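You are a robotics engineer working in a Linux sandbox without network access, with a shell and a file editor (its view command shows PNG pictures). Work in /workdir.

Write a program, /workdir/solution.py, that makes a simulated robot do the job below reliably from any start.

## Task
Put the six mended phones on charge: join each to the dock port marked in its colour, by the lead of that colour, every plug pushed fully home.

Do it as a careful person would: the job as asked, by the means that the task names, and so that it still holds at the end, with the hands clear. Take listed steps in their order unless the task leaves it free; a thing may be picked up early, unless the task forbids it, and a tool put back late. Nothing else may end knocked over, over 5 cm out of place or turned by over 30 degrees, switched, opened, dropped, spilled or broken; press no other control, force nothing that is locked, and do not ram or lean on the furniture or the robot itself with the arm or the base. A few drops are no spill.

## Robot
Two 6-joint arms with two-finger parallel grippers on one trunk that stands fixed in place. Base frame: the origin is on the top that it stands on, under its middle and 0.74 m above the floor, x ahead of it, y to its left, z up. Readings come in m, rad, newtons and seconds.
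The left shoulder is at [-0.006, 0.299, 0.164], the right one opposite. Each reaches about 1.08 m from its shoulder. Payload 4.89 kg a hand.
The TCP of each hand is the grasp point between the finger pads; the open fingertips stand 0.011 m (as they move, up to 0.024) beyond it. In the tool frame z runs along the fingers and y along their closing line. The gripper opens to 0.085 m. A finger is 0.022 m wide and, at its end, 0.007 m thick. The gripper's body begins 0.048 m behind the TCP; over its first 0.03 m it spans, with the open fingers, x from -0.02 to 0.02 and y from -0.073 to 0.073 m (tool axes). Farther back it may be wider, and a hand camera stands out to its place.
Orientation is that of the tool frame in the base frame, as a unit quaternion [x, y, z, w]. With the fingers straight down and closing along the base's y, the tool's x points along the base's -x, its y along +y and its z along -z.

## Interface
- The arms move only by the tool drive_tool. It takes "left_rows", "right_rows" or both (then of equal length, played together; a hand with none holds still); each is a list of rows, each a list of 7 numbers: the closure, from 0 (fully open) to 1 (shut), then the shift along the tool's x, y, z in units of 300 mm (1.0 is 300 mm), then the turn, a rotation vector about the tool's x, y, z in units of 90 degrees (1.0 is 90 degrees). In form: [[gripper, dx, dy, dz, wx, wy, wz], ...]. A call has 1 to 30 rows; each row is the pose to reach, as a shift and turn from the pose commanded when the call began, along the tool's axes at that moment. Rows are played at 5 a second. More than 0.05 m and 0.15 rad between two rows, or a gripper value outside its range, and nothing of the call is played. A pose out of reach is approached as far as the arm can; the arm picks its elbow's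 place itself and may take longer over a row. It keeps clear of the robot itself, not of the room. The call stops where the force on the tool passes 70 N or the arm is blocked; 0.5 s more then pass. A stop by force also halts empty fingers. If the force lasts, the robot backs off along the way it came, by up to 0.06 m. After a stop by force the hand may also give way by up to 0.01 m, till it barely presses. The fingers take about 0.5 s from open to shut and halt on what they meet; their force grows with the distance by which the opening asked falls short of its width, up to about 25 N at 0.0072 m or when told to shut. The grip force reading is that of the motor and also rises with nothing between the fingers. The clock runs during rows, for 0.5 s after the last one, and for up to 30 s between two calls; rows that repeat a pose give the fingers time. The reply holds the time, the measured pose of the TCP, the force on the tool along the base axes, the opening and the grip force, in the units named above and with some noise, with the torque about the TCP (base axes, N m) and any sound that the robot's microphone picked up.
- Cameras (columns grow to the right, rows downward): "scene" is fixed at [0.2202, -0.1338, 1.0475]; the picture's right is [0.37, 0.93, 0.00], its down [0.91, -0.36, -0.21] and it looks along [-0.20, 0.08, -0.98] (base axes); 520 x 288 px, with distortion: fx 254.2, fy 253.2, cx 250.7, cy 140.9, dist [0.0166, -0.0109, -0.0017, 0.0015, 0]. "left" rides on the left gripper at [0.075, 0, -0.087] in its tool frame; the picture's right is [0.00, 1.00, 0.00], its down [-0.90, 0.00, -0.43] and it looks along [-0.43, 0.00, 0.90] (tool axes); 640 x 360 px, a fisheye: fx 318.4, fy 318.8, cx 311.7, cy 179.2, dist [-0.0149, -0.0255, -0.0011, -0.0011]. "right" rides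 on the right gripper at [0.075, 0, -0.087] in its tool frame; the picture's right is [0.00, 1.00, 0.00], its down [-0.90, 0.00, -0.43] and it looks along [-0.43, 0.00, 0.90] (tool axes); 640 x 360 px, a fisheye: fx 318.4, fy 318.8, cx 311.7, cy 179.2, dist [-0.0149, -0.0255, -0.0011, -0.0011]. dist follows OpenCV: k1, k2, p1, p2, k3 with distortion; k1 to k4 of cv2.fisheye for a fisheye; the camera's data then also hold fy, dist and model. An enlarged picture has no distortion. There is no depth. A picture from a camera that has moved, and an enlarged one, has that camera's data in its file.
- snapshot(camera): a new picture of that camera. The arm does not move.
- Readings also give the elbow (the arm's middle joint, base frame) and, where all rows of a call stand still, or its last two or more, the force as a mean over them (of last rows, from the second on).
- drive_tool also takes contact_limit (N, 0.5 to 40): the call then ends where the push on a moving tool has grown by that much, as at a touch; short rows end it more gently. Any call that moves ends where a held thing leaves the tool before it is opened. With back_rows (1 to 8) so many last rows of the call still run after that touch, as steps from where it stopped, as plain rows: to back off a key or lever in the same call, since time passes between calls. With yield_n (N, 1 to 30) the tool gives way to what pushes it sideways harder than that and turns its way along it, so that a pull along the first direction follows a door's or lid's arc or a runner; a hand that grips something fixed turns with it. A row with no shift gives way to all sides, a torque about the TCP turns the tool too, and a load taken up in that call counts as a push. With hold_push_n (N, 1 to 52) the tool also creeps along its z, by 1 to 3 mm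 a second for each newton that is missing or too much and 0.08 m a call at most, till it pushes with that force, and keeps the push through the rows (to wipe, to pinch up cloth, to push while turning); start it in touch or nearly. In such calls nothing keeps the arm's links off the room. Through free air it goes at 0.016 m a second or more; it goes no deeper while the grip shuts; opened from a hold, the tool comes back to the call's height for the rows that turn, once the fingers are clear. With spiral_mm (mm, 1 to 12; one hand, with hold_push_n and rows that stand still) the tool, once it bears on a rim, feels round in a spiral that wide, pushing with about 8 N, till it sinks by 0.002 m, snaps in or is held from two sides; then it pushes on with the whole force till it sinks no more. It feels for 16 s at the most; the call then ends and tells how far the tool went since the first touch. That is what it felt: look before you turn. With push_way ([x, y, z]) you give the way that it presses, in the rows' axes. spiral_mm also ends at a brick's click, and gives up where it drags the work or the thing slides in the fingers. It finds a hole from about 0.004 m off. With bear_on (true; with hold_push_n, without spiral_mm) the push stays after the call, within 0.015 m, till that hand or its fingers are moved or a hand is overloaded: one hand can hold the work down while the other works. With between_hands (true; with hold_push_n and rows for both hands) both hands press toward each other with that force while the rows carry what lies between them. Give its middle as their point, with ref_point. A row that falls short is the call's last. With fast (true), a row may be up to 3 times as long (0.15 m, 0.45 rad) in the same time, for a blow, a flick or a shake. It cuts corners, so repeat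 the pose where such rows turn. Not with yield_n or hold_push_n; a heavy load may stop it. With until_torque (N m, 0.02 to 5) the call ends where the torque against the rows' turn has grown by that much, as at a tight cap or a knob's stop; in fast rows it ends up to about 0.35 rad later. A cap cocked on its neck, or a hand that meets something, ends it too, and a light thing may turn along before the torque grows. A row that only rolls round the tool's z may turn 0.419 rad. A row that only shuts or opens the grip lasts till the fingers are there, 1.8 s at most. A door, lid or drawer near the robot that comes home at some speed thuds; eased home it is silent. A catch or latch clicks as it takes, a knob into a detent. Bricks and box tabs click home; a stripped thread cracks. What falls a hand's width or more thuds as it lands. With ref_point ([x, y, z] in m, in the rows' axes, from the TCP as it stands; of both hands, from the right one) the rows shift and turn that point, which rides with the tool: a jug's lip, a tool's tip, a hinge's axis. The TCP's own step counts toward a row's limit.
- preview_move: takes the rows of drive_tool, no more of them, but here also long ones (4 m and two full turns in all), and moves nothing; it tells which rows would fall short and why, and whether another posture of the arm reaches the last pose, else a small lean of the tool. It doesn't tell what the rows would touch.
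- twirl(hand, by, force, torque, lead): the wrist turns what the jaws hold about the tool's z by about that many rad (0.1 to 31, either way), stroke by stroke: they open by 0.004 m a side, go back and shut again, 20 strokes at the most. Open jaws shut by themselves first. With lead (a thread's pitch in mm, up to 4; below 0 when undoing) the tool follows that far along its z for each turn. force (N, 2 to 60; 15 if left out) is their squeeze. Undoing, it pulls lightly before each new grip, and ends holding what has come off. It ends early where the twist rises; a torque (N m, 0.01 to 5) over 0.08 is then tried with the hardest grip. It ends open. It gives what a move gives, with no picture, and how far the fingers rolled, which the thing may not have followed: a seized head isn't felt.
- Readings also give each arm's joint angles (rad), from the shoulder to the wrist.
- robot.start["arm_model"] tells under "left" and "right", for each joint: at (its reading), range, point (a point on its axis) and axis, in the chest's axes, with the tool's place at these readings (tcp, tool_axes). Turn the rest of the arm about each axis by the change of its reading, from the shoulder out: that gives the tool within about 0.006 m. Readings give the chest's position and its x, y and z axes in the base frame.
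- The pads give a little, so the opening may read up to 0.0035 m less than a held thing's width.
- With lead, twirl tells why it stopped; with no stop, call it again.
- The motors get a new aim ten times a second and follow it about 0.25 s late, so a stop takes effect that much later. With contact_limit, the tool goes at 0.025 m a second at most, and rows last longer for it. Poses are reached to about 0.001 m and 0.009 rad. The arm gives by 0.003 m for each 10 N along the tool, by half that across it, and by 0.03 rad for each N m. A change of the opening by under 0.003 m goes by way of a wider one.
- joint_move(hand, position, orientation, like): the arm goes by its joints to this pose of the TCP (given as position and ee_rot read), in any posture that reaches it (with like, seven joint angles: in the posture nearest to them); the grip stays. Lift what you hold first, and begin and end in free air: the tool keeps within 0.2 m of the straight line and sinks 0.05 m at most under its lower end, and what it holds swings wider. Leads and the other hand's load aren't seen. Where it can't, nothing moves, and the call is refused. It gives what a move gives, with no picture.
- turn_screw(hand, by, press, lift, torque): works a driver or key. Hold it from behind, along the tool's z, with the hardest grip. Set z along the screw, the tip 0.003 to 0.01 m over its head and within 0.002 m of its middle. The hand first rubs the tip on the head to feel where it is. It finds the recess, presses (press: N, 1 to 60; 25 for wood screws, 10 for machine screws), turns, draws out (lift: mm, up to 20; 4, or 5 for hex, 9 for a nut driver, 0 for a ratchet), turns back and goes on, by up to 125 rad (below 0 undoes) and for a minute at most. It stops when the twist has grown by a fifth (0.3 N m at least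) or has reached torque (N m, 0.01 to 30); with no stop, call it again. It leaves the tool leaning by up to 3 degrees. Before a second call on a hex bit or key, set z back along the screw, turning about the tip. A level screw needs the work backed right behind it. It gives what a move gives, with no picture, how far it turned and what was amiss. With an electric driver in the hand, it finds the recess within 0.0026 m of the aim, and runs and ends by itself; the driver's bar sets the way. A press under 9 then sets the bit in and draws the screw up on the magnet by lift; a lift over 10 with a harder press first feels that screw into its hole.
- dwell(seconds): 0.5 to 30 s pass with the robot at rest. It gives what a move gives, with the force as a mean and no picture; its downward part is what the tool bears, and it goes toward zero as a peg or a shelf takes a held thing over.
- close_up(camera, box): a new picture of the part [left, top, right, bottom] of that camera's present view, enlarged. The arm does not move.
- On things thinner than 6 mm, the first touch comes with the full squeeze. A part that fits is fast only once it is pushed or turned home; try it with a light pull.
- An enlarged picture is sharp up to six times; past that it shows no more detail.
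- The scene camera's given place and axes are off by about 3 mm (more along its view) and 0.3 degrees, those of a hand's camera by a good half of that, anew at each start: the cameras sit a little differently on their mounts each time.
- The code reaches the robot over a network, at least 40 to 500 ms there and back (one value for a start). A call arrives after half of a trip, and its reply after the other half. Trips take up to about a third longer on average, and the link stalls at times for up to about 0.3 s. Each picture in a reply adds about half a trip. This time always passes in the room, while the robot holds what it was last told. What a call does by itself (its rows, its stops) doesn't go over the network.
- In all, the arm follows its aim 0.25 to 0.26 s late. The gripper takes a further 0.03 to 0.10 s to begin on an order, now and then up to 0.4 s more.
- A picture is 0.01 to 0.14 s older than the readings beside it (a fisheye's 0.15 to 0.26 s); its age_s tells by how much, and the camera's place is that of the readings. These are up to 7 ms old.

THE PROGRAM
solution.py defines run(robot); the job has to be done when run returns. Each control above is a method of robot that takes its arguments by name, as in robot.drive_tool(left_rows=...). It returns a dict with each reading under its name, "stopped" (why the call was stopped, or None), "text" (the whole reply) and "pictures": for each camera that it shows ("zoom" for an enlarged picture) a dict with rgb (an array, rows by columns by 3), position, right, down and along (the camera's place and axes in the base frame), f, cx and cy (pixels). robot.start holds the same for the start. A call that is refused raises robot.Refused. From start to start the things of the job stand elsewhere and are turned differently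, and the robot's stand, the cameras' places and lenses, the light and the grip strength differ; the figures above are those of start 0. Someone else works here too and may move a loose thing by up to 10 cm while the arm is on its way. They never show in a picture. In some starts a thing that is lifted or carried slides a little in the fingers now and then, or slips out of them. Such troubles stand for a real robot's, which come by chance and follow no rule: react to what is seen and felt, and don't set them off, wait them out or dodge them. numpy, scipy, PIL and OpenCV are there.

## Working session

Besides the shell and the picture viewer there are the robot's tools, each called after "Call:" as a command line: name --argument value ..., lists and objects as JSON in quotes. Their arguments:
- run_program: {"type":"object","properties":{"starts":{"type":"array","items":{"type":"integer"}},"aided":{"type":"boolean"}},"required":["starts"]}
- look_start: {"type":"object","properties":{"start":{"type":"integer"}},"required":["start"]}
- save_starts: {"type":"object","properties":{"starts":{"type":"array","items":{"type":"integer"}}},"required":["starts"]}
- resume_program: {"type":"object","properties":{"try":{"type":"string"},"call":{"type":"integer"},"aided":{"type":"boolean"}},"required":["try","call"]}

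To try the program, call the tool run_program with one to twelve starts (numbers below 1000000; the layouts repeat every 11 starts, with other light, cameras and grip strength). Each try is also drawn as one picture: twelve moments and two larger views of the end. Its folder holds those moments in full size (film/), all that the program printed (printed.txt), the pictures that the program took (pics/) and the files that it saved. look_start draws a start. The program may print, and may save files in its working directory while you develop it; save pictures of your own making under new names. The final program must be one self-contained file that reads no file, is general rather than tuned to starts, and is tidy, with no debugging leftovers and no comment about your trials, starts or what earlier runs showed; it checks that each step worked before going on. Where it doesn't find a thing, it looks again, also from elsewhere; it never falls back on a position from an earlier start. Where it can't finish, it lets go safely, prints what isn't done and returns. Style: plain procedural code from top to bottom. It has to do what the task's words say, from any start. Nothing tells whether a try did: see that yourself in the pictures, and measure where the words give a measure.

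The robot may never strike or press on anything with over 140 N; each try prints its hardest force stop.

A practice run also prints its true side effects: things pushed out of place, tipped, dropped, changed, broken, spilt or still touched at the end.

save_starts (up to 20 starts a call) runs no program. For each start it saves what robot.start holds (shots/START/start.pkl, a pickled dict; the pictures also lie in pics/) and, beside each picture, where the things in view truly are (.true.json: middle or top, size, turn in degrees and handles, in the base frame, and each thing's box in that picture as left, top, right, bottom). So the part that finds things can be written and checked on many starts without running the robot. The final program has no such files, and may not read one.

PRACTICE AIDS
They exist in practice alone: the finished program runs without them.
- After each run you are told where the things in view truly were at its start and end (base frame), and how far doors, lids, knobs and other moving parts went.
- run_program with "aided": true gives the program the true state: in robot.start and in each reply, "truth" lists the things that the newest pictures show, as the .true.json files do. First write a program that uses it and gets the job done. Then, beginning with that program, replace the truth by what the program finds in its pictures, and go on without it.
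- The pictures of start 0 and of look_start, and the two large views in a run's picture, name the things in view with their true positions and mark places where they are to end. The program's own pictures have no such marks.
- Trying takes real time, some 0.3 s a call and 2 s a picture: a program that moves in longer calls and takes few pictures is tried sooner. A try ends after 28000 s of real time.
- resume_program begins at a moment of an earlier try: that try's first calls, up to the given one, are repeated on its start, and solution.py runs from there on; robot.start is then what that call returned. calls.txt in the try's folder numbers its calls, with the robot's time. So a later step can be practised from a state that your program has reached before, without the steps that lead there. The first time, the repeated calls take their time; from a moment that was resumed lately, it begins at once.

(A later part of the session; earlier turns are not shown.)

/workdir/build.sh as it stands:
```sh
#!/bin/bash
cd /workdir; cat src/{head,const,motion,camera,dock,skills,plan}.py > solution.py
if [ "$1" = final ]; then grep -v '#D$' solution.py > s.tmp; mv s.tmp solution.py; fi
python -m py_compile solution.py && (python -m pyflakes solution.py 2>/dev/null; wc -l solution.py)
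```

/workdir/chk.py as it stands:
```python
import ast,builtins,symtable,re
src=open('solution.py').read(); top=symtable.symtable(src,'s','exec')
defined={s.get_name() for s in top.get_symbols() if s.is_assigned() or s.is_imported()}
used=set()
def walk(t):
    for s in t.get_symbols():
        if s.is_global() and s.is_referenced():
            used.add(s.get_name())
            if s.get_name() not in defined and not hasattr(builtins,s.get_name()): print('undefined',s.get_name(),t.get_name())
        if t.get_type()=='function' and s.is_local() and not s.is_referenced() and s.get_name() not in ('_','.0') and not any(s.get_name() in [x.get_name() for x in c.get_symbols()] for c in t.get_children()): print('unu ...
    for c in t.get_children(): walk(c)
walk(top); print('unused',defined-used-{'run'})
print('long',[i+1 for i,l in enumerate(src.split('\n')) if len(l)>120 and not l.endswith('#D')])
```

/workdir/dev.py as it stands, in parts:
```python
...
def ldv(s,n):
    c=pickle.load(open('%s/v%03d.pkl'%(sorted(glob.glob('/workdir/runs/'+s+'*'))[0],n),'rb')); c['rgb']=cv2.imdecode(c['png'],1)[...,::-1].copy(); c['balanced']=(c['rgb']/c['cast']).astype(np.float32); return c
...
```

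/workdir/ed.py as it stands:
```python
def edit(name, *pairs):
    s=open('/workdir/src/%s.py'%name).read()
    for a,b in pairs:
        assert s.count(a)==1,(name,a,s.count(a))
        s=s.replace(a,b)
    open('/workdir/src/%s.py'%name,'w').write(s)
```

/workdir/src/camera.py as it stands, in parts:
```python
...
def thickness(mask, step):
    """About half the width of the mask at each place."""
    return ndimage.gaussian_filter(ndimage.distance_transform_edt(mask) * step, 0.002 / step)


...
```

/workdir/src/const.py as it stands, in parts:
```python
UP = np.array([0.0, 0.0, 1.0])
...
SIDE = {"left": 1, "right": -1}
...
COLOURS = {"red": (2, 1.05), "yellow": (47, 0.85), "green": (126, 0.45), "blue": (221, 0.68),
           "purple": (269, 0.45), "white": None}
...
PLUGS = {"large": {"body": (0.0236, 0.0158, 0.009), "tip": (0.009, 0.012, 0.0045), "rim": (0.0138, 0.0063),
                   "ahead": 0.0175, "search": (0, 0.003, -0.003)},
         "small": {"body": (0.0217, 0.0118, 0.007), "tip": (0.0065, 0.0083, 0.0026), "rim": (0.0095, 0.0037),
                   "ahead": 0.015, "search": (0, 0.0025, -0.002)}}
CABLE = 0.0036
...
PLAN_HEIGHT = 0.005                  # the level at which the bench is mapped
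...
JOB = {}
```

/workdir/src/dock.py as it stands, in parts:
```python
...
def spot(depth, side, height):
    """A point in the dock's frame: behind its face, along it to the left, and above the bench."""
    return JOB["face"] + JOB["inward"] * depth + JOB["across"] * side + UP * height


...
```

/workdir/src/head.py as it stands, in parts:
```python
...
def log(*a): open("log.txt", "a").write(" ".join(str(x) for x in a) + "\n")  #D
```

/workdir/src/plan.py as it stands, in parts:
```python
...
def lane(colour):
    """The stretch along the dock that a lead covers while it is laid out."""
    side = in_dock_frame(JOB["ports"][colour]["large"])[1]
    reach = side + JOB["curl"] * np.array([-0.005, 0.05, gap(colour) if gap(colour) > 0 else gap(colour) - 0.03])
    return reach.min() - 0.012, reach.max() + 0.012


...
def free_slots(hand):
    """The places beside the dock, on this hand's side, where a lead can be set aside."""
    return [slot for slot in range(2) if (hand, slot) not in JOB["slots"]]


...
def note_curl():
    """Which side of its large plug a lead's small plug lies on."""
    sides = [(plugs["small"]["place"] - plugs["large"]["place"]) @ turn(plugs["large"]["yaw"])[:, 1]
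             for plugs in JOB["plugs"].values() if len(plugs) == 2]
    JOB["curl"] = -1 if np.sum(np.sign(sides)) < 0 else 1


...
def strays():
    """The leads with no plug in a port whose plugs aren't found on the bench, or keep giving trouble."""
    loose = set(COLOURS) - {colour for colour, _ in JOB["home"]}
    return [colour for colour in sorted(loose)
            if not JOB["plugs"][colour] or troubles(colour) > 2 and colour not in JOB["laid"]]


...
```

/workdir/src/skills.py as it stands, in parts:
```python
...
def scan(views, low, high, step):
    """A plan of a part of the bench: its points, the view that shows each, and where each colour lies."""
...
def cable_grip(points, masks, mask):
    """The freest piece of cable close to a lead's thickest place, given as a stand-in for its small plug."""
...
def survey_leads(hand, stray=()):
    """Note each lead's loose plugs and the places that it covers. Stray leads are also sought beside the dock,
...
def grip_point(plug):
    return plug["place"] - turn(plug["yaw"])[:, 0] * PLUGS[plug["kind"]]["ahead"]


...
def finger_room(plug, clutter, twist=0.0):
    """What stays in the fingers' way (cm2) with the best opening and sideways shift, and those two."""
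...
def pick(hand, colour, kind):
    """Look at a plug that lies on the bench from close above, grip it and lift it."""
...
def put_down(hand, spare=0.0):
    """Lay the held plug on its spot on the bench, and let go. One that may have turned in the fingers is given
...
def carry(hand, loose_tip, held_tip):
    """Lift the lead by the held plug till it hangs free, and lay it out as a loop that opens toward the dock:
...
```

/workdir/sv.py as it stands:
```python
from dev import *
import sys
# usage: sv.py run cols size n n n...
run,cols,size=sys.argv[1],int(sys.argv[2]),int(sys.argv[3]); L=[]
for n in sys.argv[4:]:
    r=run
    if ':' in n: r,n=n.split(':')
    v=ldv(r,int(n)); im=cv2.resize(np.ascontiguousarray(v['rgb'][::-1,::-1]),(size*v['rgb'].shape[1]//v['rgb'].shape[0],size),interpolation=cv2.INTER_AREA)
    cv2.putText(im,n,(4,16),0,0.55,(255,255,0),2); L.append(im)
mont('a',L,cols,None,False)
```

View /workdir/v/a.png

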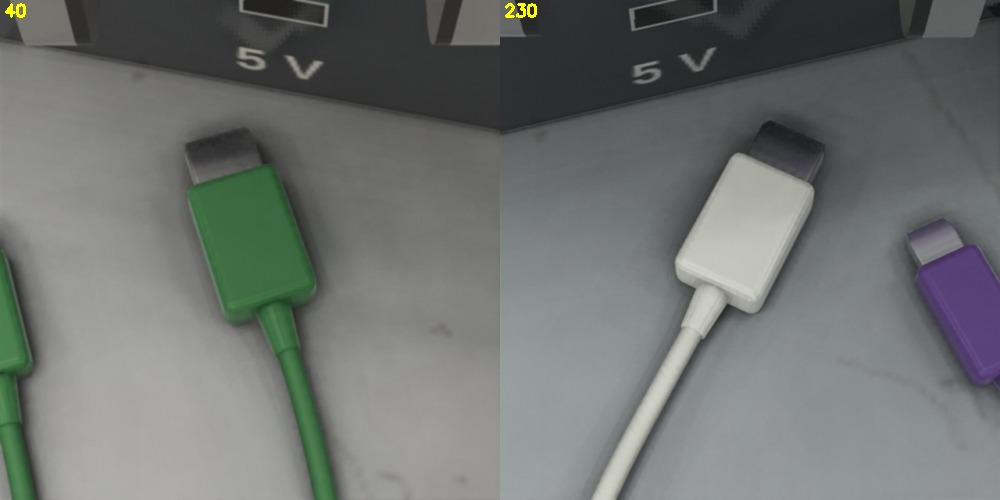

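```bash
cd /workdir && cat > t23.py <<'E'
import glob,re,numpy as np
R=[]
for d in sorted(glob.glob('runs/02[4-8]_*')):
    L=open(d+'/log.txt').read().split('\n'); look=None
    for i,l in enumerate(L):
        if l.startswith('STEP'): look=None
        if l.startswith('  look'):
            m=re.match(r'  look (\w+) (\w+) \[\s*(\S+)\s+(\S+)\s+\S+\s*\] (\S+) (\S+)',l); look=m
        if l.startswith('  short') and look and float(l.split()[1])<4:
            m=re.match(r'\s+(\w) \[(.*?)\] \[(.*?)\] err \[(.*?)\] F \[(.*?)\] w (\S+)',L[i+1]); 
            if not m: continue
            p=np.array(m[2].split(),float); a=np.array(m[3].split(),float); e=np.array(m[4].split(),float); F=np.array(m[5].split(','),float)
            tw=(a[0]-float(look[5])+180)%360-180
            R.append((d[5:],look[2],float(l.split()[1]),tw,a[1],e[2],F[2],float(m[6]),p[0],p[1],'70 N' in L[i+1],m[1]))
print(len(R))
for kind in('large','small'):
  for lo,hi in((-1,-.35),(-.35,-.15),(-.15,.05),(.05,.25),(.25,1)):
    S=[r for r in R if r[1]==kind and lo<r[2]<=hi]
    if S: print(kind,lo,hi,len(S),'dz %.2f Fz %.2f sd %.2f'%(np.mean([r[5]-r[2] for r in S]),np.mean([r[6] for r in S]),np.std([r[6] for r in S])))
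for r in R:
    if abs(r[3])>12: print(r[0],r[1],r[2],round(r[3]),r[4],r[5],r[6],r[7],r[8],r[9],r[10],r[11])
E
python t23.py
```

```text
781
large -1 -0.35 15 dz 0.78 Fz 2.01 sd 0.83
large -0.35 -0.15 93 dz 0.55 Fz 1.51 sd 1.00
large -0.15 0.05 85 dz 0.33 Fz 1.13 sd 0.94
large 0.05 0.25 69 dz 0.10 Fz 0.74 sd 1.07
large 0.25 1 170 dz -0.08 Fz 1.06 sd 1.26
small -1 -0.35 15 dz 0.91 Fz 2.31 sd 1.50
small -0.35 -0.15 26 dz 0.51 Fz 1.37 sd 0.90
small -0.15 0.05 79 dz 0.27 Fz 0.87 sd 0.84
small 0.05 0.25 82 dz 0.10 Fz 0.85 sd 1.11
small 0.25 1 115 dz -0.08 Fz 0.75 sd 1.21
024_start22 large -0.1 -17 0.0 0.1 0.8 0.0157 0.1844 -0.1638 False r
024_start22 small -0.0 25 0.0 0.2 0.9 0.012 0.1646 -0.1189 False r
024_start22 small -0.3 17 0.0 0.2 1.5 0.012 0.1625 0.1416 False r
024_start23 large 0.3 -26 0.0 0.4 0.1 0.0163 0.1913 0.2108 False r
024_start23 large 0.2 17 0.0 -0.0 1.6 0.0164 0.187 -0.1669 False r
024_start23 small 0.2 26 0.0 0.2 2.9 0.012 0.162 0.1435 False r
024_start23 small 0.2 18 -26.0 0.3 3.5 0.0124 0.1862 -0.1956 False l
024_start24 small -0.2 18 0.0 0.2 1.4 0.0116 0.1616 -0.1217 False r
024_start24 small 0.4 17 -9.0 0.4 2.5 0.0118 0.1617 0.1484 False r
024_start25 small 0.3 17 0.0 0.3 1.0 0.0122 0.1613 -0.1229 False r
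024_start25 small -0.4 26 0.0 0.7 2.8 0.0119 0.1644 0.1439 False l
024_start26 large -0.5 -26 -9.0 0.1 2.0 0.0159 0.1687 -0.0787 False l
024_start26 small -0.5 17 0.0 0.3 1.9 0.0122 0.1639 0.1424 False r
024_start26 small -0.3 18 -9.0 0.4 2.8 0.0121 0.1803 0.0718 False r
024_start26 small -0.4 26 0.0 0.4 3.3 0.0119 0.1641 -0.1191 False r
024_start27 small 0.4 26 0.0 0.4 -0.7 0.0121 0.1646 0.1414 False l
024_start28 large -0.5 -26 0.0 0.3 3.8 0.018 0.1726 0.0058 False l
024_start29 small 0.3 26 0.0 0.3 -0.3 0.0119 0.1646 0.1437 False r
024_start30 large 0.2 17 9.0 0.4 0.4 0.0159 0.1689 -0.3102 False l
024_start30 small -0.6 17 0.0 0.2 -1.1 0.012 0.1631 0.1417 False l
024_start31 large 0.7 -26 0.0 1.0 3.7 0.0161 0.195 -0.0648 False l
024_start31 small -0.3 17 0.0 0.7 2.9 0.0119 0.1576 -0.1232 False r
024_start31 small 0.5 26 0.0 0.5 -0.5 0.012 0.1605 0.1432 False r
024_start32 large 0.4 -17 0.0 0.7 1.5 0.0161 0.1786 0.1986 False r
024_start32 large 0.3 -26 0.0 0.3 1.9 0.0161 0.1922 -0.1588 False l
024_start32 small 0.1 17 0.0 0.6 1.6 0.0119 0.1608 -0.1206 False r
024_start32 small 0.7 26 0.0 0.7 -0.7 0.0121 0.1604 0.1416 False r
024_start33 large -0.3 -17 0.0 0.2 2.8 0.0162 0.1849 -0.1636 False r
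024_start33 small 0.2 26 0.0 0.2 -0.2 0.012 0.165 -0.1183 False r
024_start33 small 0.9 18 0.0 0.7 2.1 0.0119 0.1631 0.1425 False r
025_start34 large -0.3 -26 0.0 0.2 1.7 0.0162 0.1913 0.2098 False r
025_start34 small 0.1 25 0.0 0.2 2.5 0.0119 0.1617 -0.1235 False l
025_start34 small 0.6 25 0.0 0.5 -0.1 0.0121 0.1631 0.1434 False l
025_start34 small -0.0 17 0.0 0.4 0.2 0.0123 0.1778 0.1418 False r
025_start35 small -0.6 17 -9.0 0.1 2.4 0.012 0.1836 0.0704 False l
025_start36 small 1.1 26 0.0 0.2 -0.6 0.0121 0.1627 -0.1204 False l
025_start36 small -0.7 26 0.0 0.8 5.9 0.012 0.1655 0.1466 False l
025_start36 small 0.4 18 0.0 0.2 2.9 0.0124 0.1792 0.1444 False r
025_start37 large 0.1 -18 0.0 0.1 0.8 0.016 0.187 0.2667 False r
025_start37 large 0.7 -17 -9.0 0.6 2.6 0.016 0.1691 -0.0799 False l
025_start37 small -0.3 26 0.0 0.3 -0.2 0.0121 0.1624 -0.1189 False r
025_start38 small -0.3 25 -17.0 0.1 1.2 0.0073 0.1694 0.0708 False r
025_start38 small -0.2 17 0.0 0.3 1.1 0.0119 0.1601 -0.1227 False r
025_start38 small -0.4 26 0.0 0.5 2.2 0.012 0.1619 0.1416 False r
025_start39 small -0.4 25 0.0 0.3 2.0 0.012 0.1617 0.1457 False r
025_start39 small -0.8 25 0.0 0.2 3.2 0.0121 0.1628 -0.1196 False r
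025_start40 small -0.3 26 0.0 0.4 0.3 0.0119 0.1736 0.1499 False r
025_start41 small 0.0 26 -9.0 0.2 0.7 0.012 0.1945 -0.2748 False l
025_start41 small 0.3 26 0.0 0.4 0.2 0.0121 0.1618 0.1438 False r
025_start41 small 0.3 26 0.0 0.4 -0.5 0.0121 0.1635 -0.1263 False l
025_start42 large -1.0 -25 0.0 0.1 3.8 0.0161 0.1939 -0.0649 False l
025_start42 small -0.7 25 0.0 0.3 2.3 0.0121 0.1635 0.1421 False r
025_start42 small 0.1 17 -17.0 0.4 0.6 0.0119 0.1917 0.064 False l
025_start43 large 0.4 -17 0.0 0.5 -1.3 0.0161 0.1789 0.1978 False r
025_start43 large -0.4 -17 -9.0 0.6 2.0 0.0159 0.1893 -0.1599 False l
025_start43 small 1.2 25 0.0 0.1 1.3 0.0121 0.1618 0.1418 False r
025_start43 small 0.3 26 0.0 0.4 0.2 0.0119 0.1673 -0.1282 False l
026_start44 large -0.3 -17 0.0 0.4 1.0 0.0162 0.1847 -0.1645 False r
026_start44 small 0.6 26 0.0 0.1 0.7 0.0121 0.1616 -0.12 False r
026_start44 small 0.5 18 0.0 0.2 1.1 0.012 0.183 -0.1979 False l
026_start45 large 0.1 -25 0.0 0.1 0.2 0.0159 0.1913 0.2103 False r
026_start45 small -0.3 26 0.0 0.2 2.5 0.012 0.1622 0.1434 False r
026_start47 small 0.4 26 0.0 0.4 -0.2 0.0118 0.1611 0.1425 False r
026_start47 small 0.4 26 0.0 0.4 -0.6 0.012 0.1636 -0.1201 False r
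026_start48 large -0.1 -17 0.0 0.4 0.0 0.016 0.1874 0.2659 False r
026_start48 small -0.1 26 0.0 0.2 0.5 0.0119 0.1626 -0.1207 False r
026_start49 small -0.2 17 0.0 0.2 1.1 0.0119 0.1604 -0.1225 False r
026_start50 small 0.2 25 0.0 0.3 -0.1 0.012 0.1626 0.1434 False r
026_start50 small 1.0 26 0.0 0.6 2.3 0.0122 0.1619 -0.1213 False r
026_start51 small -0.5 25 0.0 0.3 2.1 0.0121 0.1613 0.1427 False l
026_start52 large -0.6 18 9.0 0.1 2.5 0.016 0.1695 -0.3109 False l
026_start52 small -0.4 26 0.0 0.3 0.2 0.0119 0.1617 0.1433 False r
026_start53 large 0.5 -26 0.0 0.6 0.9 0.0161 0.1937 -0.0649 False l
026_start53 small 0.5 26 0.0 0.5 0.4 0.012 0.1667 -0.1193 False r
026_start53 small 0.4 26 0.0 0.4 0.6 0.0122 0.1612 0.1416 False r
026_start53 small 0.2 17 0.0 0.3 2.8 0.012 0.182 -0.1953 False l
026_start54 large -0.0 -17 0.0 0.2 -0.4 0.0161 0.1791 0.197 False r
026_start54 large 0.6 -25 0.0 0.3 1.9 0.0161 0.1919 -0.159 False l
026_start54 small -0.1 18 0.0 0.6 2.4 0.0121 0.163 -0.1212 False r
026_start54 small 0.3 26 0.0 0.3 0.8 0.0119 0.1603 0.1409 False r
027_start55 large -0.0 -18 0.0 0.1 0.1 0.0157 0.1842 -0.1645 False r
027_start56 large 0.6 -25 0.0 0.5 2.8 0.0159 0.1914 0.2116 False r
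027_start56 small 0.6 26 0.0 0.6 1.1 0.0121 0.1634 0.1463 False r
027_start57 small 0.2 17 0.0 0.4 1.2 0.0117 0.1815 -0.1933 False l
027_start58 small 0.7 25 0.0 0.6 0.5 0.0119 0.1622 0.145 False r
027_start59 large 0.6 -17 0.0 0.7 0.4 0.0158 0.1885 0.2661 False r
027_start59 small 0.1 17 0.0 0.2 0.4 0.012 0.1616 -0.1222 False r
027_start60 small 0.1 17 0.0 0.2 3.9 0.0119 0.1586 -0.1223 False r
027_start60 small 0.9 26 0.0 0.4 0.6 0.0119 0.1613 0.1441 False r
027_start61 small 0.2 26 0.0 0.3 0.5 0.0121 0.1593 -0.1223 False r
027_start61 small -0.6 17 -9.0 0.8 3.5 0.0119 0.1816 0.0702 False r
027_start62 small 0.4 -17 -9.0 0.4 -0.2 0.0122 0.189 0.0572 False l
027_start62 small 0.3 25 0.0 0.4 -0.6 0.0122 0.1624 0.1449 False l
027_start63 large 0.3 18 9.0 0.5 1.3 0.016 0.17 -0.3109 False l
027_start63 small -0.2 26 0.0 0.1 1.7 0.0121 0.1632 0.1458 False r
027_start64 large 0.4 -17 -9.0 0.1 2.7 0.0159 0.191 -0.0667 False l
027_start64 small 0.0 18 0.0 0.4 1.8 0.0121 0.161 0.1434 False r
027_start65 large 0.6 -18 0.0 0.6 -0.7 0.0162 0.1802 0.1967 False r
027_start65 large 0.3 -26 0.0 0.3 -0.3 0.0159 0.1915 -0.1577 False l
027_start65 small 0.5 26 0.0 0.5 0.0 0.012 0.1625 0.1401 False r
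027_start65 small -0.1 26 0.0 0.1 0.6 0.0121 0.1625 -0.1207 False r
027_start66 large -0.3 -17 0.0 0.4 6.3 0.0161 0.1838 -0.1646 False r
028_start55 large -0.2 -18 0.0 0.1 0.6 0.0213 0.1845 -0.1644 True r
028_start56 large 0.3 -25 0.0 0.2 3.0 0.0161 0.1908 0.2111 False r
028_start56 large -0.0 18 0.0 0.5 0.2 0.0159 0.1866 -0.1665 False r
028_start56 small 0.6 26 0.0 0.5 3.4 0.0121 0.1604 -0.1244 False l
028_start57 large 0.6 -26 0.0 0.2 1.6 0.0161 0.3436 -0.5082 False r
028_start57 large 0.4 25 -9.0 0.3 -0.2 0.016 0.1531 -0.1856 False l
028_start57 small 0.5 -26 0.0 0.5 -0.2 0.0122 0.1445 -0.1095 False r
028_start57 small -0.1 17 -9.0 0.4 0.5 0.012 0.1637 0.1459 False r
028_start57 small -0.5 26 -9.0 0.1 2.5 0.0118 0.1838 -0.1982 False l
028_start62 small 0.2 18 0.0 0.2 -0.2 0.016 0.1418 -0.0715 False l
028_start62 large 2.5 -26 -17.0 0.8 2.7 0.0159 0.1458 -0.066 False l
028_start62 large -0.3 26 0.0 -0.2 1.0 0.0237 0.1842 -0.1596 True r
028_start62 small 0.8 17 0.0 0.3 1.5 0.0124 0.1489 -0.1695 False l
028_start62 small 1.1 25 0.0 0.2 1.3 0.0118 0.1627 0.1446 False l
028_start63 large 0.7 17 9.0 0.2 1.9 0.0162 0.1696 -0.3106 False l
028_start63 small 0.0 26 0.0 0.4 0.6 0.0119 0.1627 0.1438 False l
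028_start64 large -0.0 -26 0.0 0.1 1.2 0.016 0.1939 -0.0656 False l
028_start64 small 0.2 25 0.0 0.1 -0.2 0.0118 0.1607 0.1424 False l
```

```bash
cd /workdir && python sv.py 028_start55 5 300 91 97 127 133 160 278 028_start62:131 028_start62:137 028_start62:251 028_start62:257 028_start57:91 028_start57:102 028_start57:112 028_start57:118 028_start57:143
```

```text
(no output)
```

View /workdir/v/a.png

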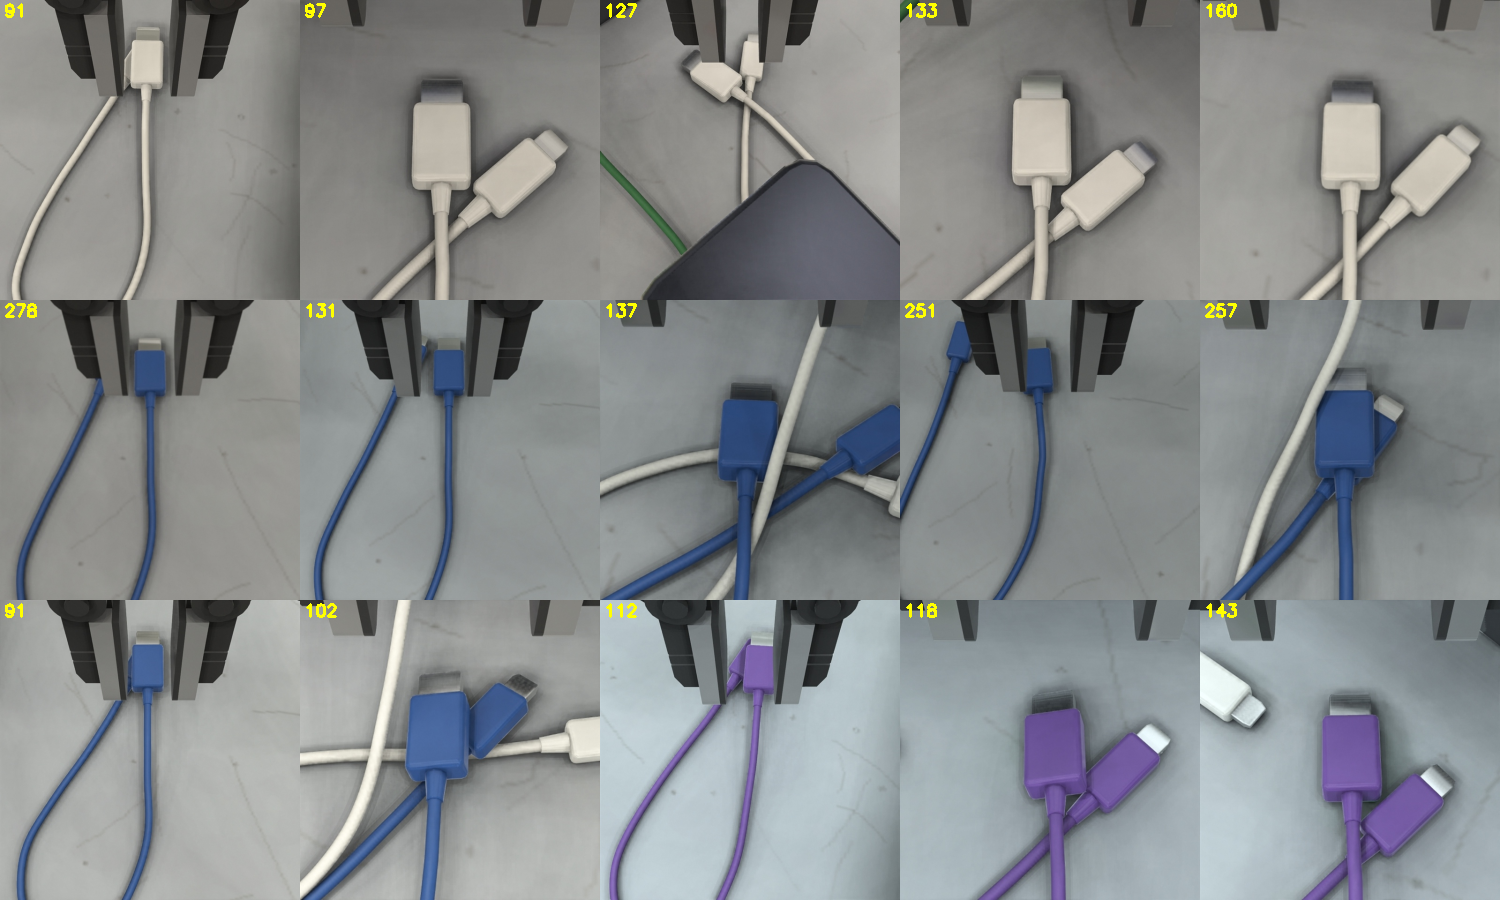

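```bash
cd /workdir && cp -r src src_028 && python - <<'E'
from ed import edit
edit('skills',
('''    """The freest piece of cable close to a lead's thickest place, given as a stand-in for its small plug."""
    heap, spots = points.reshape(-1, 3)[np.argmax(thickness(mask, 0.001))], points[mask]
    pieces = []
    for start in spots[np.abs(np.linalg.norm(spots - heap, axis=1) - 0.04) < 0.0005]:
''','''    """The freest piece of cable close to a lead's thickest place, given as a stand-in for the plug that it leads
    to. The side that the loop lies on tells which plug that is."""
    heap, spots = points.reshape(-1, 3)[np.argmax(thickness(mask, 0.001))], points[mask]
    apart = np.linalg.norm(spots - heap, axis=1)
    pieces = []
    for start in spots[np.abs(apart - 0.04) < 0.0005]:
'''),
('''            place = middle + way * PLUGS["small"]["ahead"] + UP * (PLUGS["small"]["body"][2] / 2 - PLAN_HEIGHT)
            pieces.append({"kind": "small", "place": place, "yaw": np.arctan2(way[1], way[0]), "roll": 0, "cable": 1})
''','''            loop = spots[(apart > 0.035) & (apart < 0.16)].mean(axis=0)
            kind = "large" if np.cross(way, loop - middle)[2] * JOB["curl"] > 0 else "small"
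            place = middle + way * PLUGS[kind]["ahead"] + UP * (PLUGS[kind]["body"][2] / 2 - PLAN_HEIGHT)
            pieces.append({"kind": kind, "place": place, "yaw": np.arctan2(way[1], way[0]), "roll": 0, "cable": True})
'''),
('''    return {"small": pieces[0]} if pieces else {}''','''    return {piece["kind"]: piece for piece in pieces[:1]}'''),
('''            plugs.update(cable_grip(points, masks, masks[colour] & (source >= 0)))
''','''            plugs.update(cable_grip(points, masks, masks[colour] & (source >= 0)))
            JOB["laid"].discard(colour)
'''),
('floor + 0.0003 + 0.011','floor + 0.0008 + 0.011'),
)
edit('plan',
('''               measured=set(), laid=set(), slots={}, failures={}, lays={colour: 0 for colour in COLOURS},
''','''               measured=set(), laid=set(), slots={}, failures={}, lays=dict.fromkeys(COLOURS, 0),
               asides=dict.fromkeys(COLOURS, 0),
'''),
('''def lay_loose(hand, middle):
    """Lay the held lead out as a narrow loop round that place, with both its plugs on the bench."""
    held = JOB["held"]
    half = JOB["across"] * JOB["curl"] * (0.028 if held["kind"] == "small" else -0.025)
    if JOB.get("heap") and held["colour"] not in JOB["heap"]: JOB["heap"].append(held["colour"]); half = half / np.linalg.norm(half) * JOB["heap"][0]  #D
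    if not carry(hand, middle - half, middle + half):
        return False
    put_down(hand)
    if held["width"] == CABLE and JOB["lays"][held["colour"]] < 3:
        JOB["lays"][held["colour"]] += 1
        JOB["failures"] = {pick: count for pick, count in JOB["failures"].items() if pick[1] != held["colour"]}
    elif held["width"] == CABLE:
        return False
    return True
''','''def set_aside(hand):
    """Lay the held lead out as a narrow loop beside the dock or, with no room there, in its lane. The first few
    times, that gives it a fresh start."""
    colour, slots = JOB["held"]["colour"], free_slots(hand)
    if slots:
        middle = spot(0.145, JOB["ends"][hand] + (0.09 + 0.105 * slots[0]) * SIDE[hand], 0)
    else:
        middle = spot(-0.06, np.mean(lane(colour)), 0)
    half = JOB["across"] * JOB["curl"] * (0.028 if JOB["held"]["kind"] == "small" else -0.025)
    if JOB.get("heap") and colour not in JOB["heap"]: JOB["heap"].append(colour); half = half / np.linalg.norm(half) * JOB["heap"][0]  #D
    if not carry(hand, middle - half, middle + half):
        return False
    put_down(hand)
    JOB["slots"].update({(hand, slot): colour for slot in slots[:1]})
    JOB["asides"][colour] += 1
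    if JOB["asides"][colour] > 4:
        return False
    JOB["failures"] = {pick: count for pick, count in JOB["failures"].items() if pick[1] != colour}
    return True
'''),
('''    if goal == "aside":
        slot = free_slots(hand)[0]
        if not lay_loose(hand, spot(0.145, JOB["ends"][hand] + (0.09 + 0.105 * slot) * SIDE[hand], 0)):
            return False
        JOB["slots"][hand, slot] = colour
        return True
    if not laid:
        if not plugging or JOB["held"]["roll"]:
            return lay_loose(hand, spot(-0.06, np.mean(lane(colour)), 0))
''','''    if not laid:
        if not plugging or JOB["held"]["roll"] or JOB["held"]["width"] == CABLE:
            return set_aside(hand)
'''),
('''            if strays():
                survey_leads(JOB["out"], strays())
            if "curl" not in JOB:
                note_curl()
''','''            if "curl" not in JOB:
                note_curl()
            if strays():
                survey_leads(JOB["out"], strays())
'''),
('if sum(JOB["failures"].values()) > 16: return  #D','JOB["nf"] = JOB.get("nf", 0) + (not done)  #D\n            if JOB["nf"] > 18: return  #D'),
)
E
./build.sh && python chk.py | grep -v "unused local"; cat t22.py | head -40; cat dev.py
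```

```text
1376 solution.py
unused set()
long []
from dev import *
JOB.update(home=set(),ends={'left':.306,'right':-.307},failures={})
views=[ldv('027_start62',n) for n in (91,92,93,94,95,96,97,98)][3:]
P,S,M=scan(views,(-0.035,-0.58),(0.45,0.58),0.001)
t0=time.time()
for c in COLOURS:
    p=cable_grip(P,M,M[c]&(S>=0)).get('small'); print(c,p and (grip_point(p),np.degrees(p['yaw']),finger_room(p,p['round'])),time.time()-t0)
import glob,os,json
exec(''.join(open('/workdir/src/%s.py'%n).read() for n in ('head','const','motion','camera','dock','skills','plan') if os.path.exists('/workdir/src/%s.py'%n)))
from cam import show,mont
log=print
JOB['across']=np.array([0,1.,0]); JOB['inward']=np.array([1.,0,0]); JOB['yaw']=0.; JOB['face']=np.array([0.2197,0,0])
def things(v):
    t=v.get('truth') or []; t=t['things'] if isinstance(t,dict) else t
    return {x['name']:x for x in t}
def old(s,n,mount=np.zeros(6),cast=np.ones(3)):
    c=pickle.load(open('%s/%s.pkl'%(s,n),'rb')); c['tool']=c['R']; c=mounted(c,mount); c['balanced']=(c['rgb']/cast).astype(np.float32); return c
def ldv(s,n):
    c=pickle.load(open('%s/v%03d.pkl'%(sorted(glob.glob('/workdir/runs/'+s+'*'))[0],n),'rb')); c['rgb']=cv2.imdecode(c['png'],1)[...,::-1].copy(); c['balanced']=(c['rgb']/c['cast']).astype(np.float32); return c
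def draw(v,kind,place,axes,im=None):
    im=v['rgb'].copy() if im is None else im
    P,N,part=outline(v,plug_parts(kind),place,axes)
    for p in project(v,place+P@axes.T): cv2.circle(im,tuple(np.round(p).astype(int).tolist()),1,(255,0,255),-1)
    return im
def cmp(fit,t):
    b,tp=PLUGS[fit['kind']]['body'][0],PLUGS[fit['kind']]['tip'][0]; f=turn(fit['yaw'])
    c=fit['place']+f[:,0]*(tp-b-0.008)/2
    return np.round(f.T@(c-t['centre'])*1000,1)[:2].tolist(),round(float(np.degrees(wrap(fit['yaw']-np.radians(t['yaw']+90))))),round(fit['score'],2),fit['roll']
```

```bash
cd /workdir && cat > t22.py <<'E'
from dev import *
JOB.update(home=set(),ends={'left':.306,'right':-.307},failures={},curl=1)
for run,last,c in (('028_start55',90,'white'),('028_start55',117,'white'),('028_start55',153,'white'),('028_start55',277,'blue'),('028_start57',90,'blue'),('028_start57',136,'purple'),('028_start62',250,'blue')):
    views=[ldv(run,n) for n in range(last-4,last+1)]
    P,S,M=scan(views,(-0.035,-0.58),(0.45,0.58),0.001)
    for k,p in cable_grip(P,M,M[c]&(S>=0)).items(): print(run,last,c,k,grip_point(p),round(np.degrees(p['yaw'])),finger_room(p,p['round']))
E
python t22.py
```

```text
028_start55 90 white large [0.3022 0.3765 0.0045] 9 (np.float64(0.0), np.float64(0.013600000000000001), 0.0)
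028_start55 117 white small [ 0.1095 -0.0438  0.0035] -42 (np.float64(0.1000000000000002), np.float64(0.0104), 0.0016)
028_start55 153 white large [ 0.1261 -0.0663  0.0045] 45 (np.float64(0.2100000000000004), np.float64(0.0104), -0.0016)
028_start55 277 blue large [ 0.3049 -0.4183  0.0045] 6 (np.float64(0.0), np.float64(0.013600000000000001), 0.0)
028_start57 90 blue large [ 0.3058 -0.4114  0.0045] 10 (np.float64(0.0), np.float64(0.013600000000000001), 0.0)
028_start57 136 purple small [ 0.1122 -0.1826  0.0035] -45 (np.float64(0.06000000000000011), np.float64(0.0104), 0.0016)
028_start62 250 blue large [ 0.3028 -0.4336  0.0045] 11 (np.float64(0.0), np.float64(0.013600000000000001), 0.0)
```

Call:
run_program --starts '[55,56,57,62,63,64]'

```text
start 55: the program ran to its end; ended at 1627 s after 901 calls; force stops 0; side effects: none; picture: runs/029_start55/film.png
truly, at the start (base frame, m): red charging lead middle [0.084, 0.049, 0.002]; red small plug middle [0.171, 0.055, 0.004], turned -101.0 degrees; red large plug middle [0.162, 0.01, 0.005], turned -101.0 degrees; yellow charging lead middle [0.062, 0.281, 0.002]; yellow small plug middle [0.15, 0.274, 0.004], turned -109.0 degrees; yellow large plug middle [0.134, 0.231, 0.005], turned -109.0 degrees; green charging lead middle [0.1, -0.173, 0.002]; green small plug middle [0.166, -0.121, 0.004], turned -61.0 degrees; green large plug middle [0.189, -0.161, 0.005], turned -61.0 degrees; blue charging lead middle [0.067, 0.172, 0.002]; blue small plug middle [0.154, 0.18, 0.004], turned -99.0 degrees; blue large plug middle [0.146, 0.135, 0.005], turned -99.0 degrees; white charging lead middle [0.029, -0.268, 0.002]; white small plug middle [0.095, -0.211, 0.004], turned -65.0 degrees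; white large plug middle [0.115, -0.253, 0.005], turned -65.0 degrees; purple charging lead middle [0.057, -0.07, 0.002]
truly, at the end (base frame, m): red charging lead middle [0.131, 0.172, 0.036]; red small plug middle [0.208, 0.236, 0.07], turned -90.0 degrees; red large plug middle [0.208, 0.104, 0.03], turned -90.0 degrees; yellow charging lead middle [0.135, 0.171, 0.028]; yellow small plug middle [0.208, 0.148, 0.069], turned -90.0 degrees; yellow large plug middle [0.208, 0.192, 0.03], turned -90.0 degrees; green charging lead middle [0.129, 0.052, 0.033]; green small plug middle [0.208, 0.06, 0.07], turned -90.0 degrees; green large plug middle [0.209, 0.016, 0.03], turned -90.0 degrees; blue charging lead middle [0.135, -0.089, 0.028]; blue small plug middle [0.208, -0.028, 0.07], turned -90.0 degrees; blue large plug middle [0.209, -0.16, 0.03], turned -90.0 degrees; white charging lead middle [0.14, -0.089, 0.03]; white small plug middle [0.208, -0.117, 0.07], turned -90.0 degrees; white large plug middle [0.208, -0.072, 0.031], turned -90.0 degrees; purple charging lead middle [0.129, -0.219, 0.029]
All six phones are on charge.

start 56: the program ran to its end; ended at 1186 s after 782 calls; force stops 0; side effects: none; picture: runs/029_start56/film.png
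truly, at the start (base frame, m): red charging lead middle [0.017, 0.072, 0.002]; red small plug middle [0.102, 0.053, 0.004], turned -118.0 degrees; red large plug middle [0.081, 0.012, 0.005], turned -118.0 degrees; yellow charging lead middle [0.019, 0.234, 0.002]; yellow small plug middle [0.093, 0.281, 0.004], turned -73.0 degrees; yellow large plug middle [0.107, 0.237, 0.005], turned -73.0 degrees; green charging lead middle [0.109, -0.141, 0.002]; green small plug middle [0.194, -0.122, 0.004], turned -92.0 degrees; green large plug middle [0.193, -0.168, 0.005], turned -92.0 degrees; blue charging lead middle [0.113, 0.184, 0.002]; blue small plug middle [0.17, 0.251, 0.004], turned -55.0 degrees; blue large plug middle [0.196, 0.214, 0.005], turned -55.0 degrees; white charging lead middle [0.008, -0.215, 0.002]; white small plug middle [0.093, -0.195, 0.004], turned -92.0 degrees; white large plug middle [0.092, -0.241, 0.005], turned -92.0 degrees; purple charging lead middle [0.116, -0.002, 0.002]
truly, at the end (base frame, m): red charging lead middle [0.132, 0.173, 0.03]; red small plug middle [0.208, 0.236, 0.07], turned -90.0 degrees; red large plug middle [0.208, 0.104, 0.029], turned -90.0 degrees; yellow charging lead middle [0.138, 0.173, 0.03]; yellow small plug middle [0.208, 0.148, 0.069], turned -90.0 degrees; yellow large plug middle [0.209, 0.192, 0.03], turned -90.0 degrees; green charging lead middle [0.129, 0.043, 0.03]; green small plug middle [0.208, 0.06, 0.07], turned -90.0 degrees; green large plug middle [0.209, 0.016, 0.03], turned -90.0 degrees; blue charging lead middle [0.133, -0.093, 0.031]; blue small plug middle [0.208, -0.028, 0.07], turned -90.0 degrees; blue large plug middle [0.208, -0.16, 0.031], turned -91.0 degrees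; white charging lead middle [0.138, -0.096, 0.031]; white small plug middle [0.208, -0.116, 0.07], turned -90.0 degrees; white large plug middle [0.208, -0.072, 0.031], turned -90.0 degrees; purple charging lead middle [0.141, -0.258, 0.03]
All six phones are on charge.

start 57: the program ran to its end; ended at 1814 s after 1317 calls; force stops 0; side effects: none; picture: runs/029_start57/film.png
truly, at the start (base frame, m): red charging lead middle [0.013, 0.066, 0.003]; red small plug middle [0.098, 0.089, 0.004], turned -91.0 degrees; red large plug middle [0.099, 0.042, 0.005], turned -91.0 degrees; yellow charging lead middle [-0.005, 0.19, 0.002]; yellow small plug middle [0.049, 0.259, 0.004], turned -53.0 degrees; yellow large plug middle [0.077, 0.222, 0.005], turned -53.0 degrees; green charging lead middle [0.088, -0.184, 0.002]; green small plug middle [0.158, -0.135, 0.004], turned -66.0 degrees; green large plug middle [0.177, -0.177, 0.005], turned -66.0 degrees; blue charging lead middle [0.104, 0.099, 0.002]; blue small plug middle [0.19, 0.083, 0.004], turned -115.0 degrees; blue large plug middle [0.171, 0.041, 0.005], turned -115.0 degrees; white charging lead middle [0.002, -0.27, 0.002]; white small plug middle [0.075, -0.223, 0.004], turned -72.0 degrees; white large plug middle [0.09, -0.267, 0.005], turned -72.0 degrees; purple charging lead middle [0.103, -0.065, 0.002]
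truly, at the end (base frame, m): red charging lead middle [0.131, 0.172, 0.038]; red small plug middle [0.208, 0.236, 0.07], turned -90.0 degrees; red large plug middle [0.208, 0.104, 0.031], turned -90.0 degrees; yellow charging lead middle [0.135, 0.17, 0.029]; yellow small plug middle [0.208, 0.148, 0.069], turned -90.0 degrees; yellow large plug middle [0.208, 0.192, 0.03], turned -90.0 degrees; green charging lead middle [0.129, 0.051, 0.032]; green small plug middle [0.208, 0.06, 0.07], turned -90.0 degrees; green large plug middle [0.209, 0.016, 0.03], turned -90.0 degrees; blue charging lead middle [0.27, -0.398, 0.003]; blue small plug middle [0.35, -0.408, 0.004], turned -116.0 degrees; blue large plug middle [0.351, -0.427, 0.005], turned -88.0 degrees; white charging lead middle [0.136, -0.101, 0.031]; white small plug middle [0.208, -0.116, 0.069], turned -90.0 degrees; white large plug middle [0.209, -0.072, 0.03], turned -90.0 degrees; purple charging lead middle [0.129, -0.217, 0.029]
Not pushed home: blue large plug, blue small plug

start 62: the program ran to its end; ended at 1847 s after 1362 calls; force stops 0; side effects: none; picture: runs/029_start62/film.png
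truly, at the start (base frame, m): red charging lead middle [0.104, 0.017, 0.002]; red small plug middle [0.185, 0.052, 0.004], turned -82.0 degrees; red large plug middle [0.192, 0.007, 0.005], turned -82.0 degrees; yellow charging lead middle [0.071, 0.283, 0.002]; yellow small plug middle [0.159, 0.285, 0.004], turned -103.0 degrees; yellow large plug middle [0.148, 0.241, 0.005], turned -103.0 degrees; green charging lead middle [-0.023, -0.086, 0.002]; green small plug middle [0.059, -0.054, 0.004], turned -84.0 degrees; green large plug middle [0.064, -0.1, 0.005], turned -84.0 degrees; blue charging lead middle [0.08, 0.178, 0.002]; blue small plug middle [0.166, 0.166, 0.004], turned -113.0 degrees; blue large plug middle [0.148, 0.123, 0.005], turned -113.0 degrees; white charging lead middle [0.054, -0.249, 0.002]; white small plug middle [0.137, -0.276, 0.004], turned -123.0 degrees; white large plug middle [0.112, -0.314, 0.005], turned -123.0 degrees; purple charging lead middle [0.117, -0.129, 0.002]
truly, at the end (base frame, m): red charging lead middle [0.131, 0.172, 0.036]; red small plug middle [0.208, 0.236, 0.07], turned -90.0 degrees; red large plug middle [0.208, 0.104, 0.03], turned -90.0 degrees; yellow charging lead middle [0.135, 0.17, 0.029]; yellow small plug middle [0.208, 0.148, 0.07], turned -90.0 degrees; yellow large plug middle [0.208, 0.192, 0.03], turned -90.0 degrees; green charging lead middle [0.128, 0.042, 0.032]; green small plug middle [0.208, 0.06, 0.07], turned -90.0 degrees; green large plug middle [0.209, 0.016, 0.03], turned -90.0 degrees; blue charging lead middle [0.268, -0.398, 0.003]; blue small plug middle [0.349, -0.407, 0.004], turned -115.0 degrees; blue large plug middle [0.348, -0.427, 0.005], turned -86.0 degrees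; white charging lead middle [0.118, -0.083, 0.02]; white small plug middle [0.159, -0.137, 0.008], turned -83.0 degrees; white large plug middle [0.209, -0.072, 0.03], turned -90.0 degrees; purple charging lead middle [0.134, -0.22, 0.032]
Not pushed home: blue large plug, blue small plug, white small plug

start 63: the program ran to its end; ended at 1493 s after 1006 calls; force stops 0; side effects: none; picture: runs/029_start63/film.png
truly, at the start (base frame, m): red charging lead middle [0.07, 0.057, 0.002]; red small plug middle [0.158, 0.06, 0.004], turned -103.0 degrees; red large plug middle [0.148, 0.015, 0.005], turned -103.0 degrees; yellow charging lead middle [0.013, 0.267, 0.002]; yellow small plug middle [0.096, 0.297, 0.004], turned -85.0 degrees; yellow large plug middle [0.1, 0.251, 0.005], turned -85.0 degrees; green charging lead middle [-0.011, -0.073, 0.003]; green small plug middle [0.076, -0.056, 0.004], turned -92.0 degrees; green large plug middle [0.07, -0.1, 0.005], turned -92.0 degrees; blue charging lead middle [0.026, 0.164, 0.002]; blue small plug middle [0.112, 0.18, 0.004], turned -95.0 degrees; blue large plug middle [0.108, 0.134, 0.005], turned -95.0 degrees; white charging lead middle [0.121, -0.241, 0.002]; white small plug middle [0.2, -0.278, 0.004], turned -130.0 degrees; white large plug middle [0.171, -0.313, 0.005], turned -130.0 degrees; purple charging lead middle [0.072, -0.06, 0.002]
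truly, at the end (base frame, m): red charging lead middle [0.133, 0.173, 0.03]; red small plug middle [0.208, 0.236, 0.069], turned -90.0 degrees; red large plug middle [0.208, 0.104, 0.03], turned -90.0 degrees; yellow charging lead middle [0.138, 0.171, 0.031]; yellow small plug middle [0.208, 0.148, 0.07], turned -90.0 degrees; yellow large plug middle [0.208, 0.192, 0.03], turned -90.0 degrees; green charging lead middle [0.129, 0.043, 0.03]; green small plug middle [0.208, 0.06, 0.069], turned -90.0 degrees; green large plug middle [0.208, 0.016, 0.03], turned -90.0 degrees; blue charging lead middle [0.273, -0.399, 0.003]; blue small plug middle [0.355, -0.405, 0.004], turned -113.0 degrees; blue large plug middle [0.352, -0.425, 0.006], turned -82.0 degrees; white charging lead middle [0.135, -0.102, 0.031]; white small plug middle [0.208, -0.116, 0.069], turned -90.0 degrees; white large plug middle [0.208, -0.072, 0.029], turned -90.0 degrees; purple charging lead middle [0.129, -0.219, 0.03]
Not pushed home: blue large plug, blue small plug

start 64: the program ran to its end; ended at 1548 s after 1012 calls; force stops 0; side effects: none; picture: runs/029_start64/film.png
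truly, at the start (base frame, m): red charging lead middle [0.024, 0.067, 0.002]; red small plug middle [0.112, 0.073, 0.004], turned -101.0 degrees; red large plug middle [0.103, 0.028, 0.005], turned -101.0 degrees; yellow charging lead middle [0.016, 0.239, 0.003]; yellow small plug middle [0.103, 0.267, 0.004], turned -86.0 degrees; yellow large plug middle [0.098, 0.211, 0.005], turned -92.0 degrees; green charging lead middle [0.084, -0.161, 0.002]; green small plug middle [0.17, -0.145, 0.004], turned -95.0 degrees; green large plug middle [0.166, -0.191, 0.005], turned -96.0 degrees; blue charging lead middle [0.105, 0.208, 0.002]; blue small plug middle [0.192, 0.201, 0.004], turned -110.0 degrees; blue large plug middle [0.177, 0.157, 0.005], turned -109.0 degrees; white charging lead middle [0.022, -0.216, 0.002]; white small plug middle [0.107, -0.235, 0.004], turned -118.0 degrees; white large plug middle [0.086, -0.276, 0.005], turned -118.0 degrees; purple charging lead middle [0.116, -0.088, 0.002]
truly, at the end (base frame, m): red charging lead middle [0.131, 0.172, 0.038]; red small plug middle [0.208, 0.236, 0.07], turned -90.0 degrees; red large plug middle [0.208, 0.104, 0.03], turned -90.0 degrees; yellow charging lead middle [0.135, 0.169, 0.029]; yellow small plug middle [0.208, 0.148, 0.069], turned -90.0 degrees; yellow large plug middle [0.208, 0.192, 0.03], turned -90.0 degrees; green charging lead middle [0.128, 0.043, 0.031]; green small plug middle [0.208, 0.061, 0.07], turned -90.0 degrees; green large plug middle [0.209, 0.016, 0.03], turned -90.0 degrees; blue charging lead middle [0.135, -0.09, 0.028]; blue small plug middle [0.208, -0.028, 0.069], turned -90.0 degrees; blue large plug middle [0.208, -0.16, 0.031], turned -90.0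 degrees; white charging lead middle [0.14, -0.094, 0.029]; white small plug middle [0.208, -0.116, 0.07], turned -90.0 degrees; white large plug middle [0.209, -0.072, 0.03], turned -90.0 degrees; purple charging lead middle [0.131, -0.214, 0.03]
All six phones are on charge.
```

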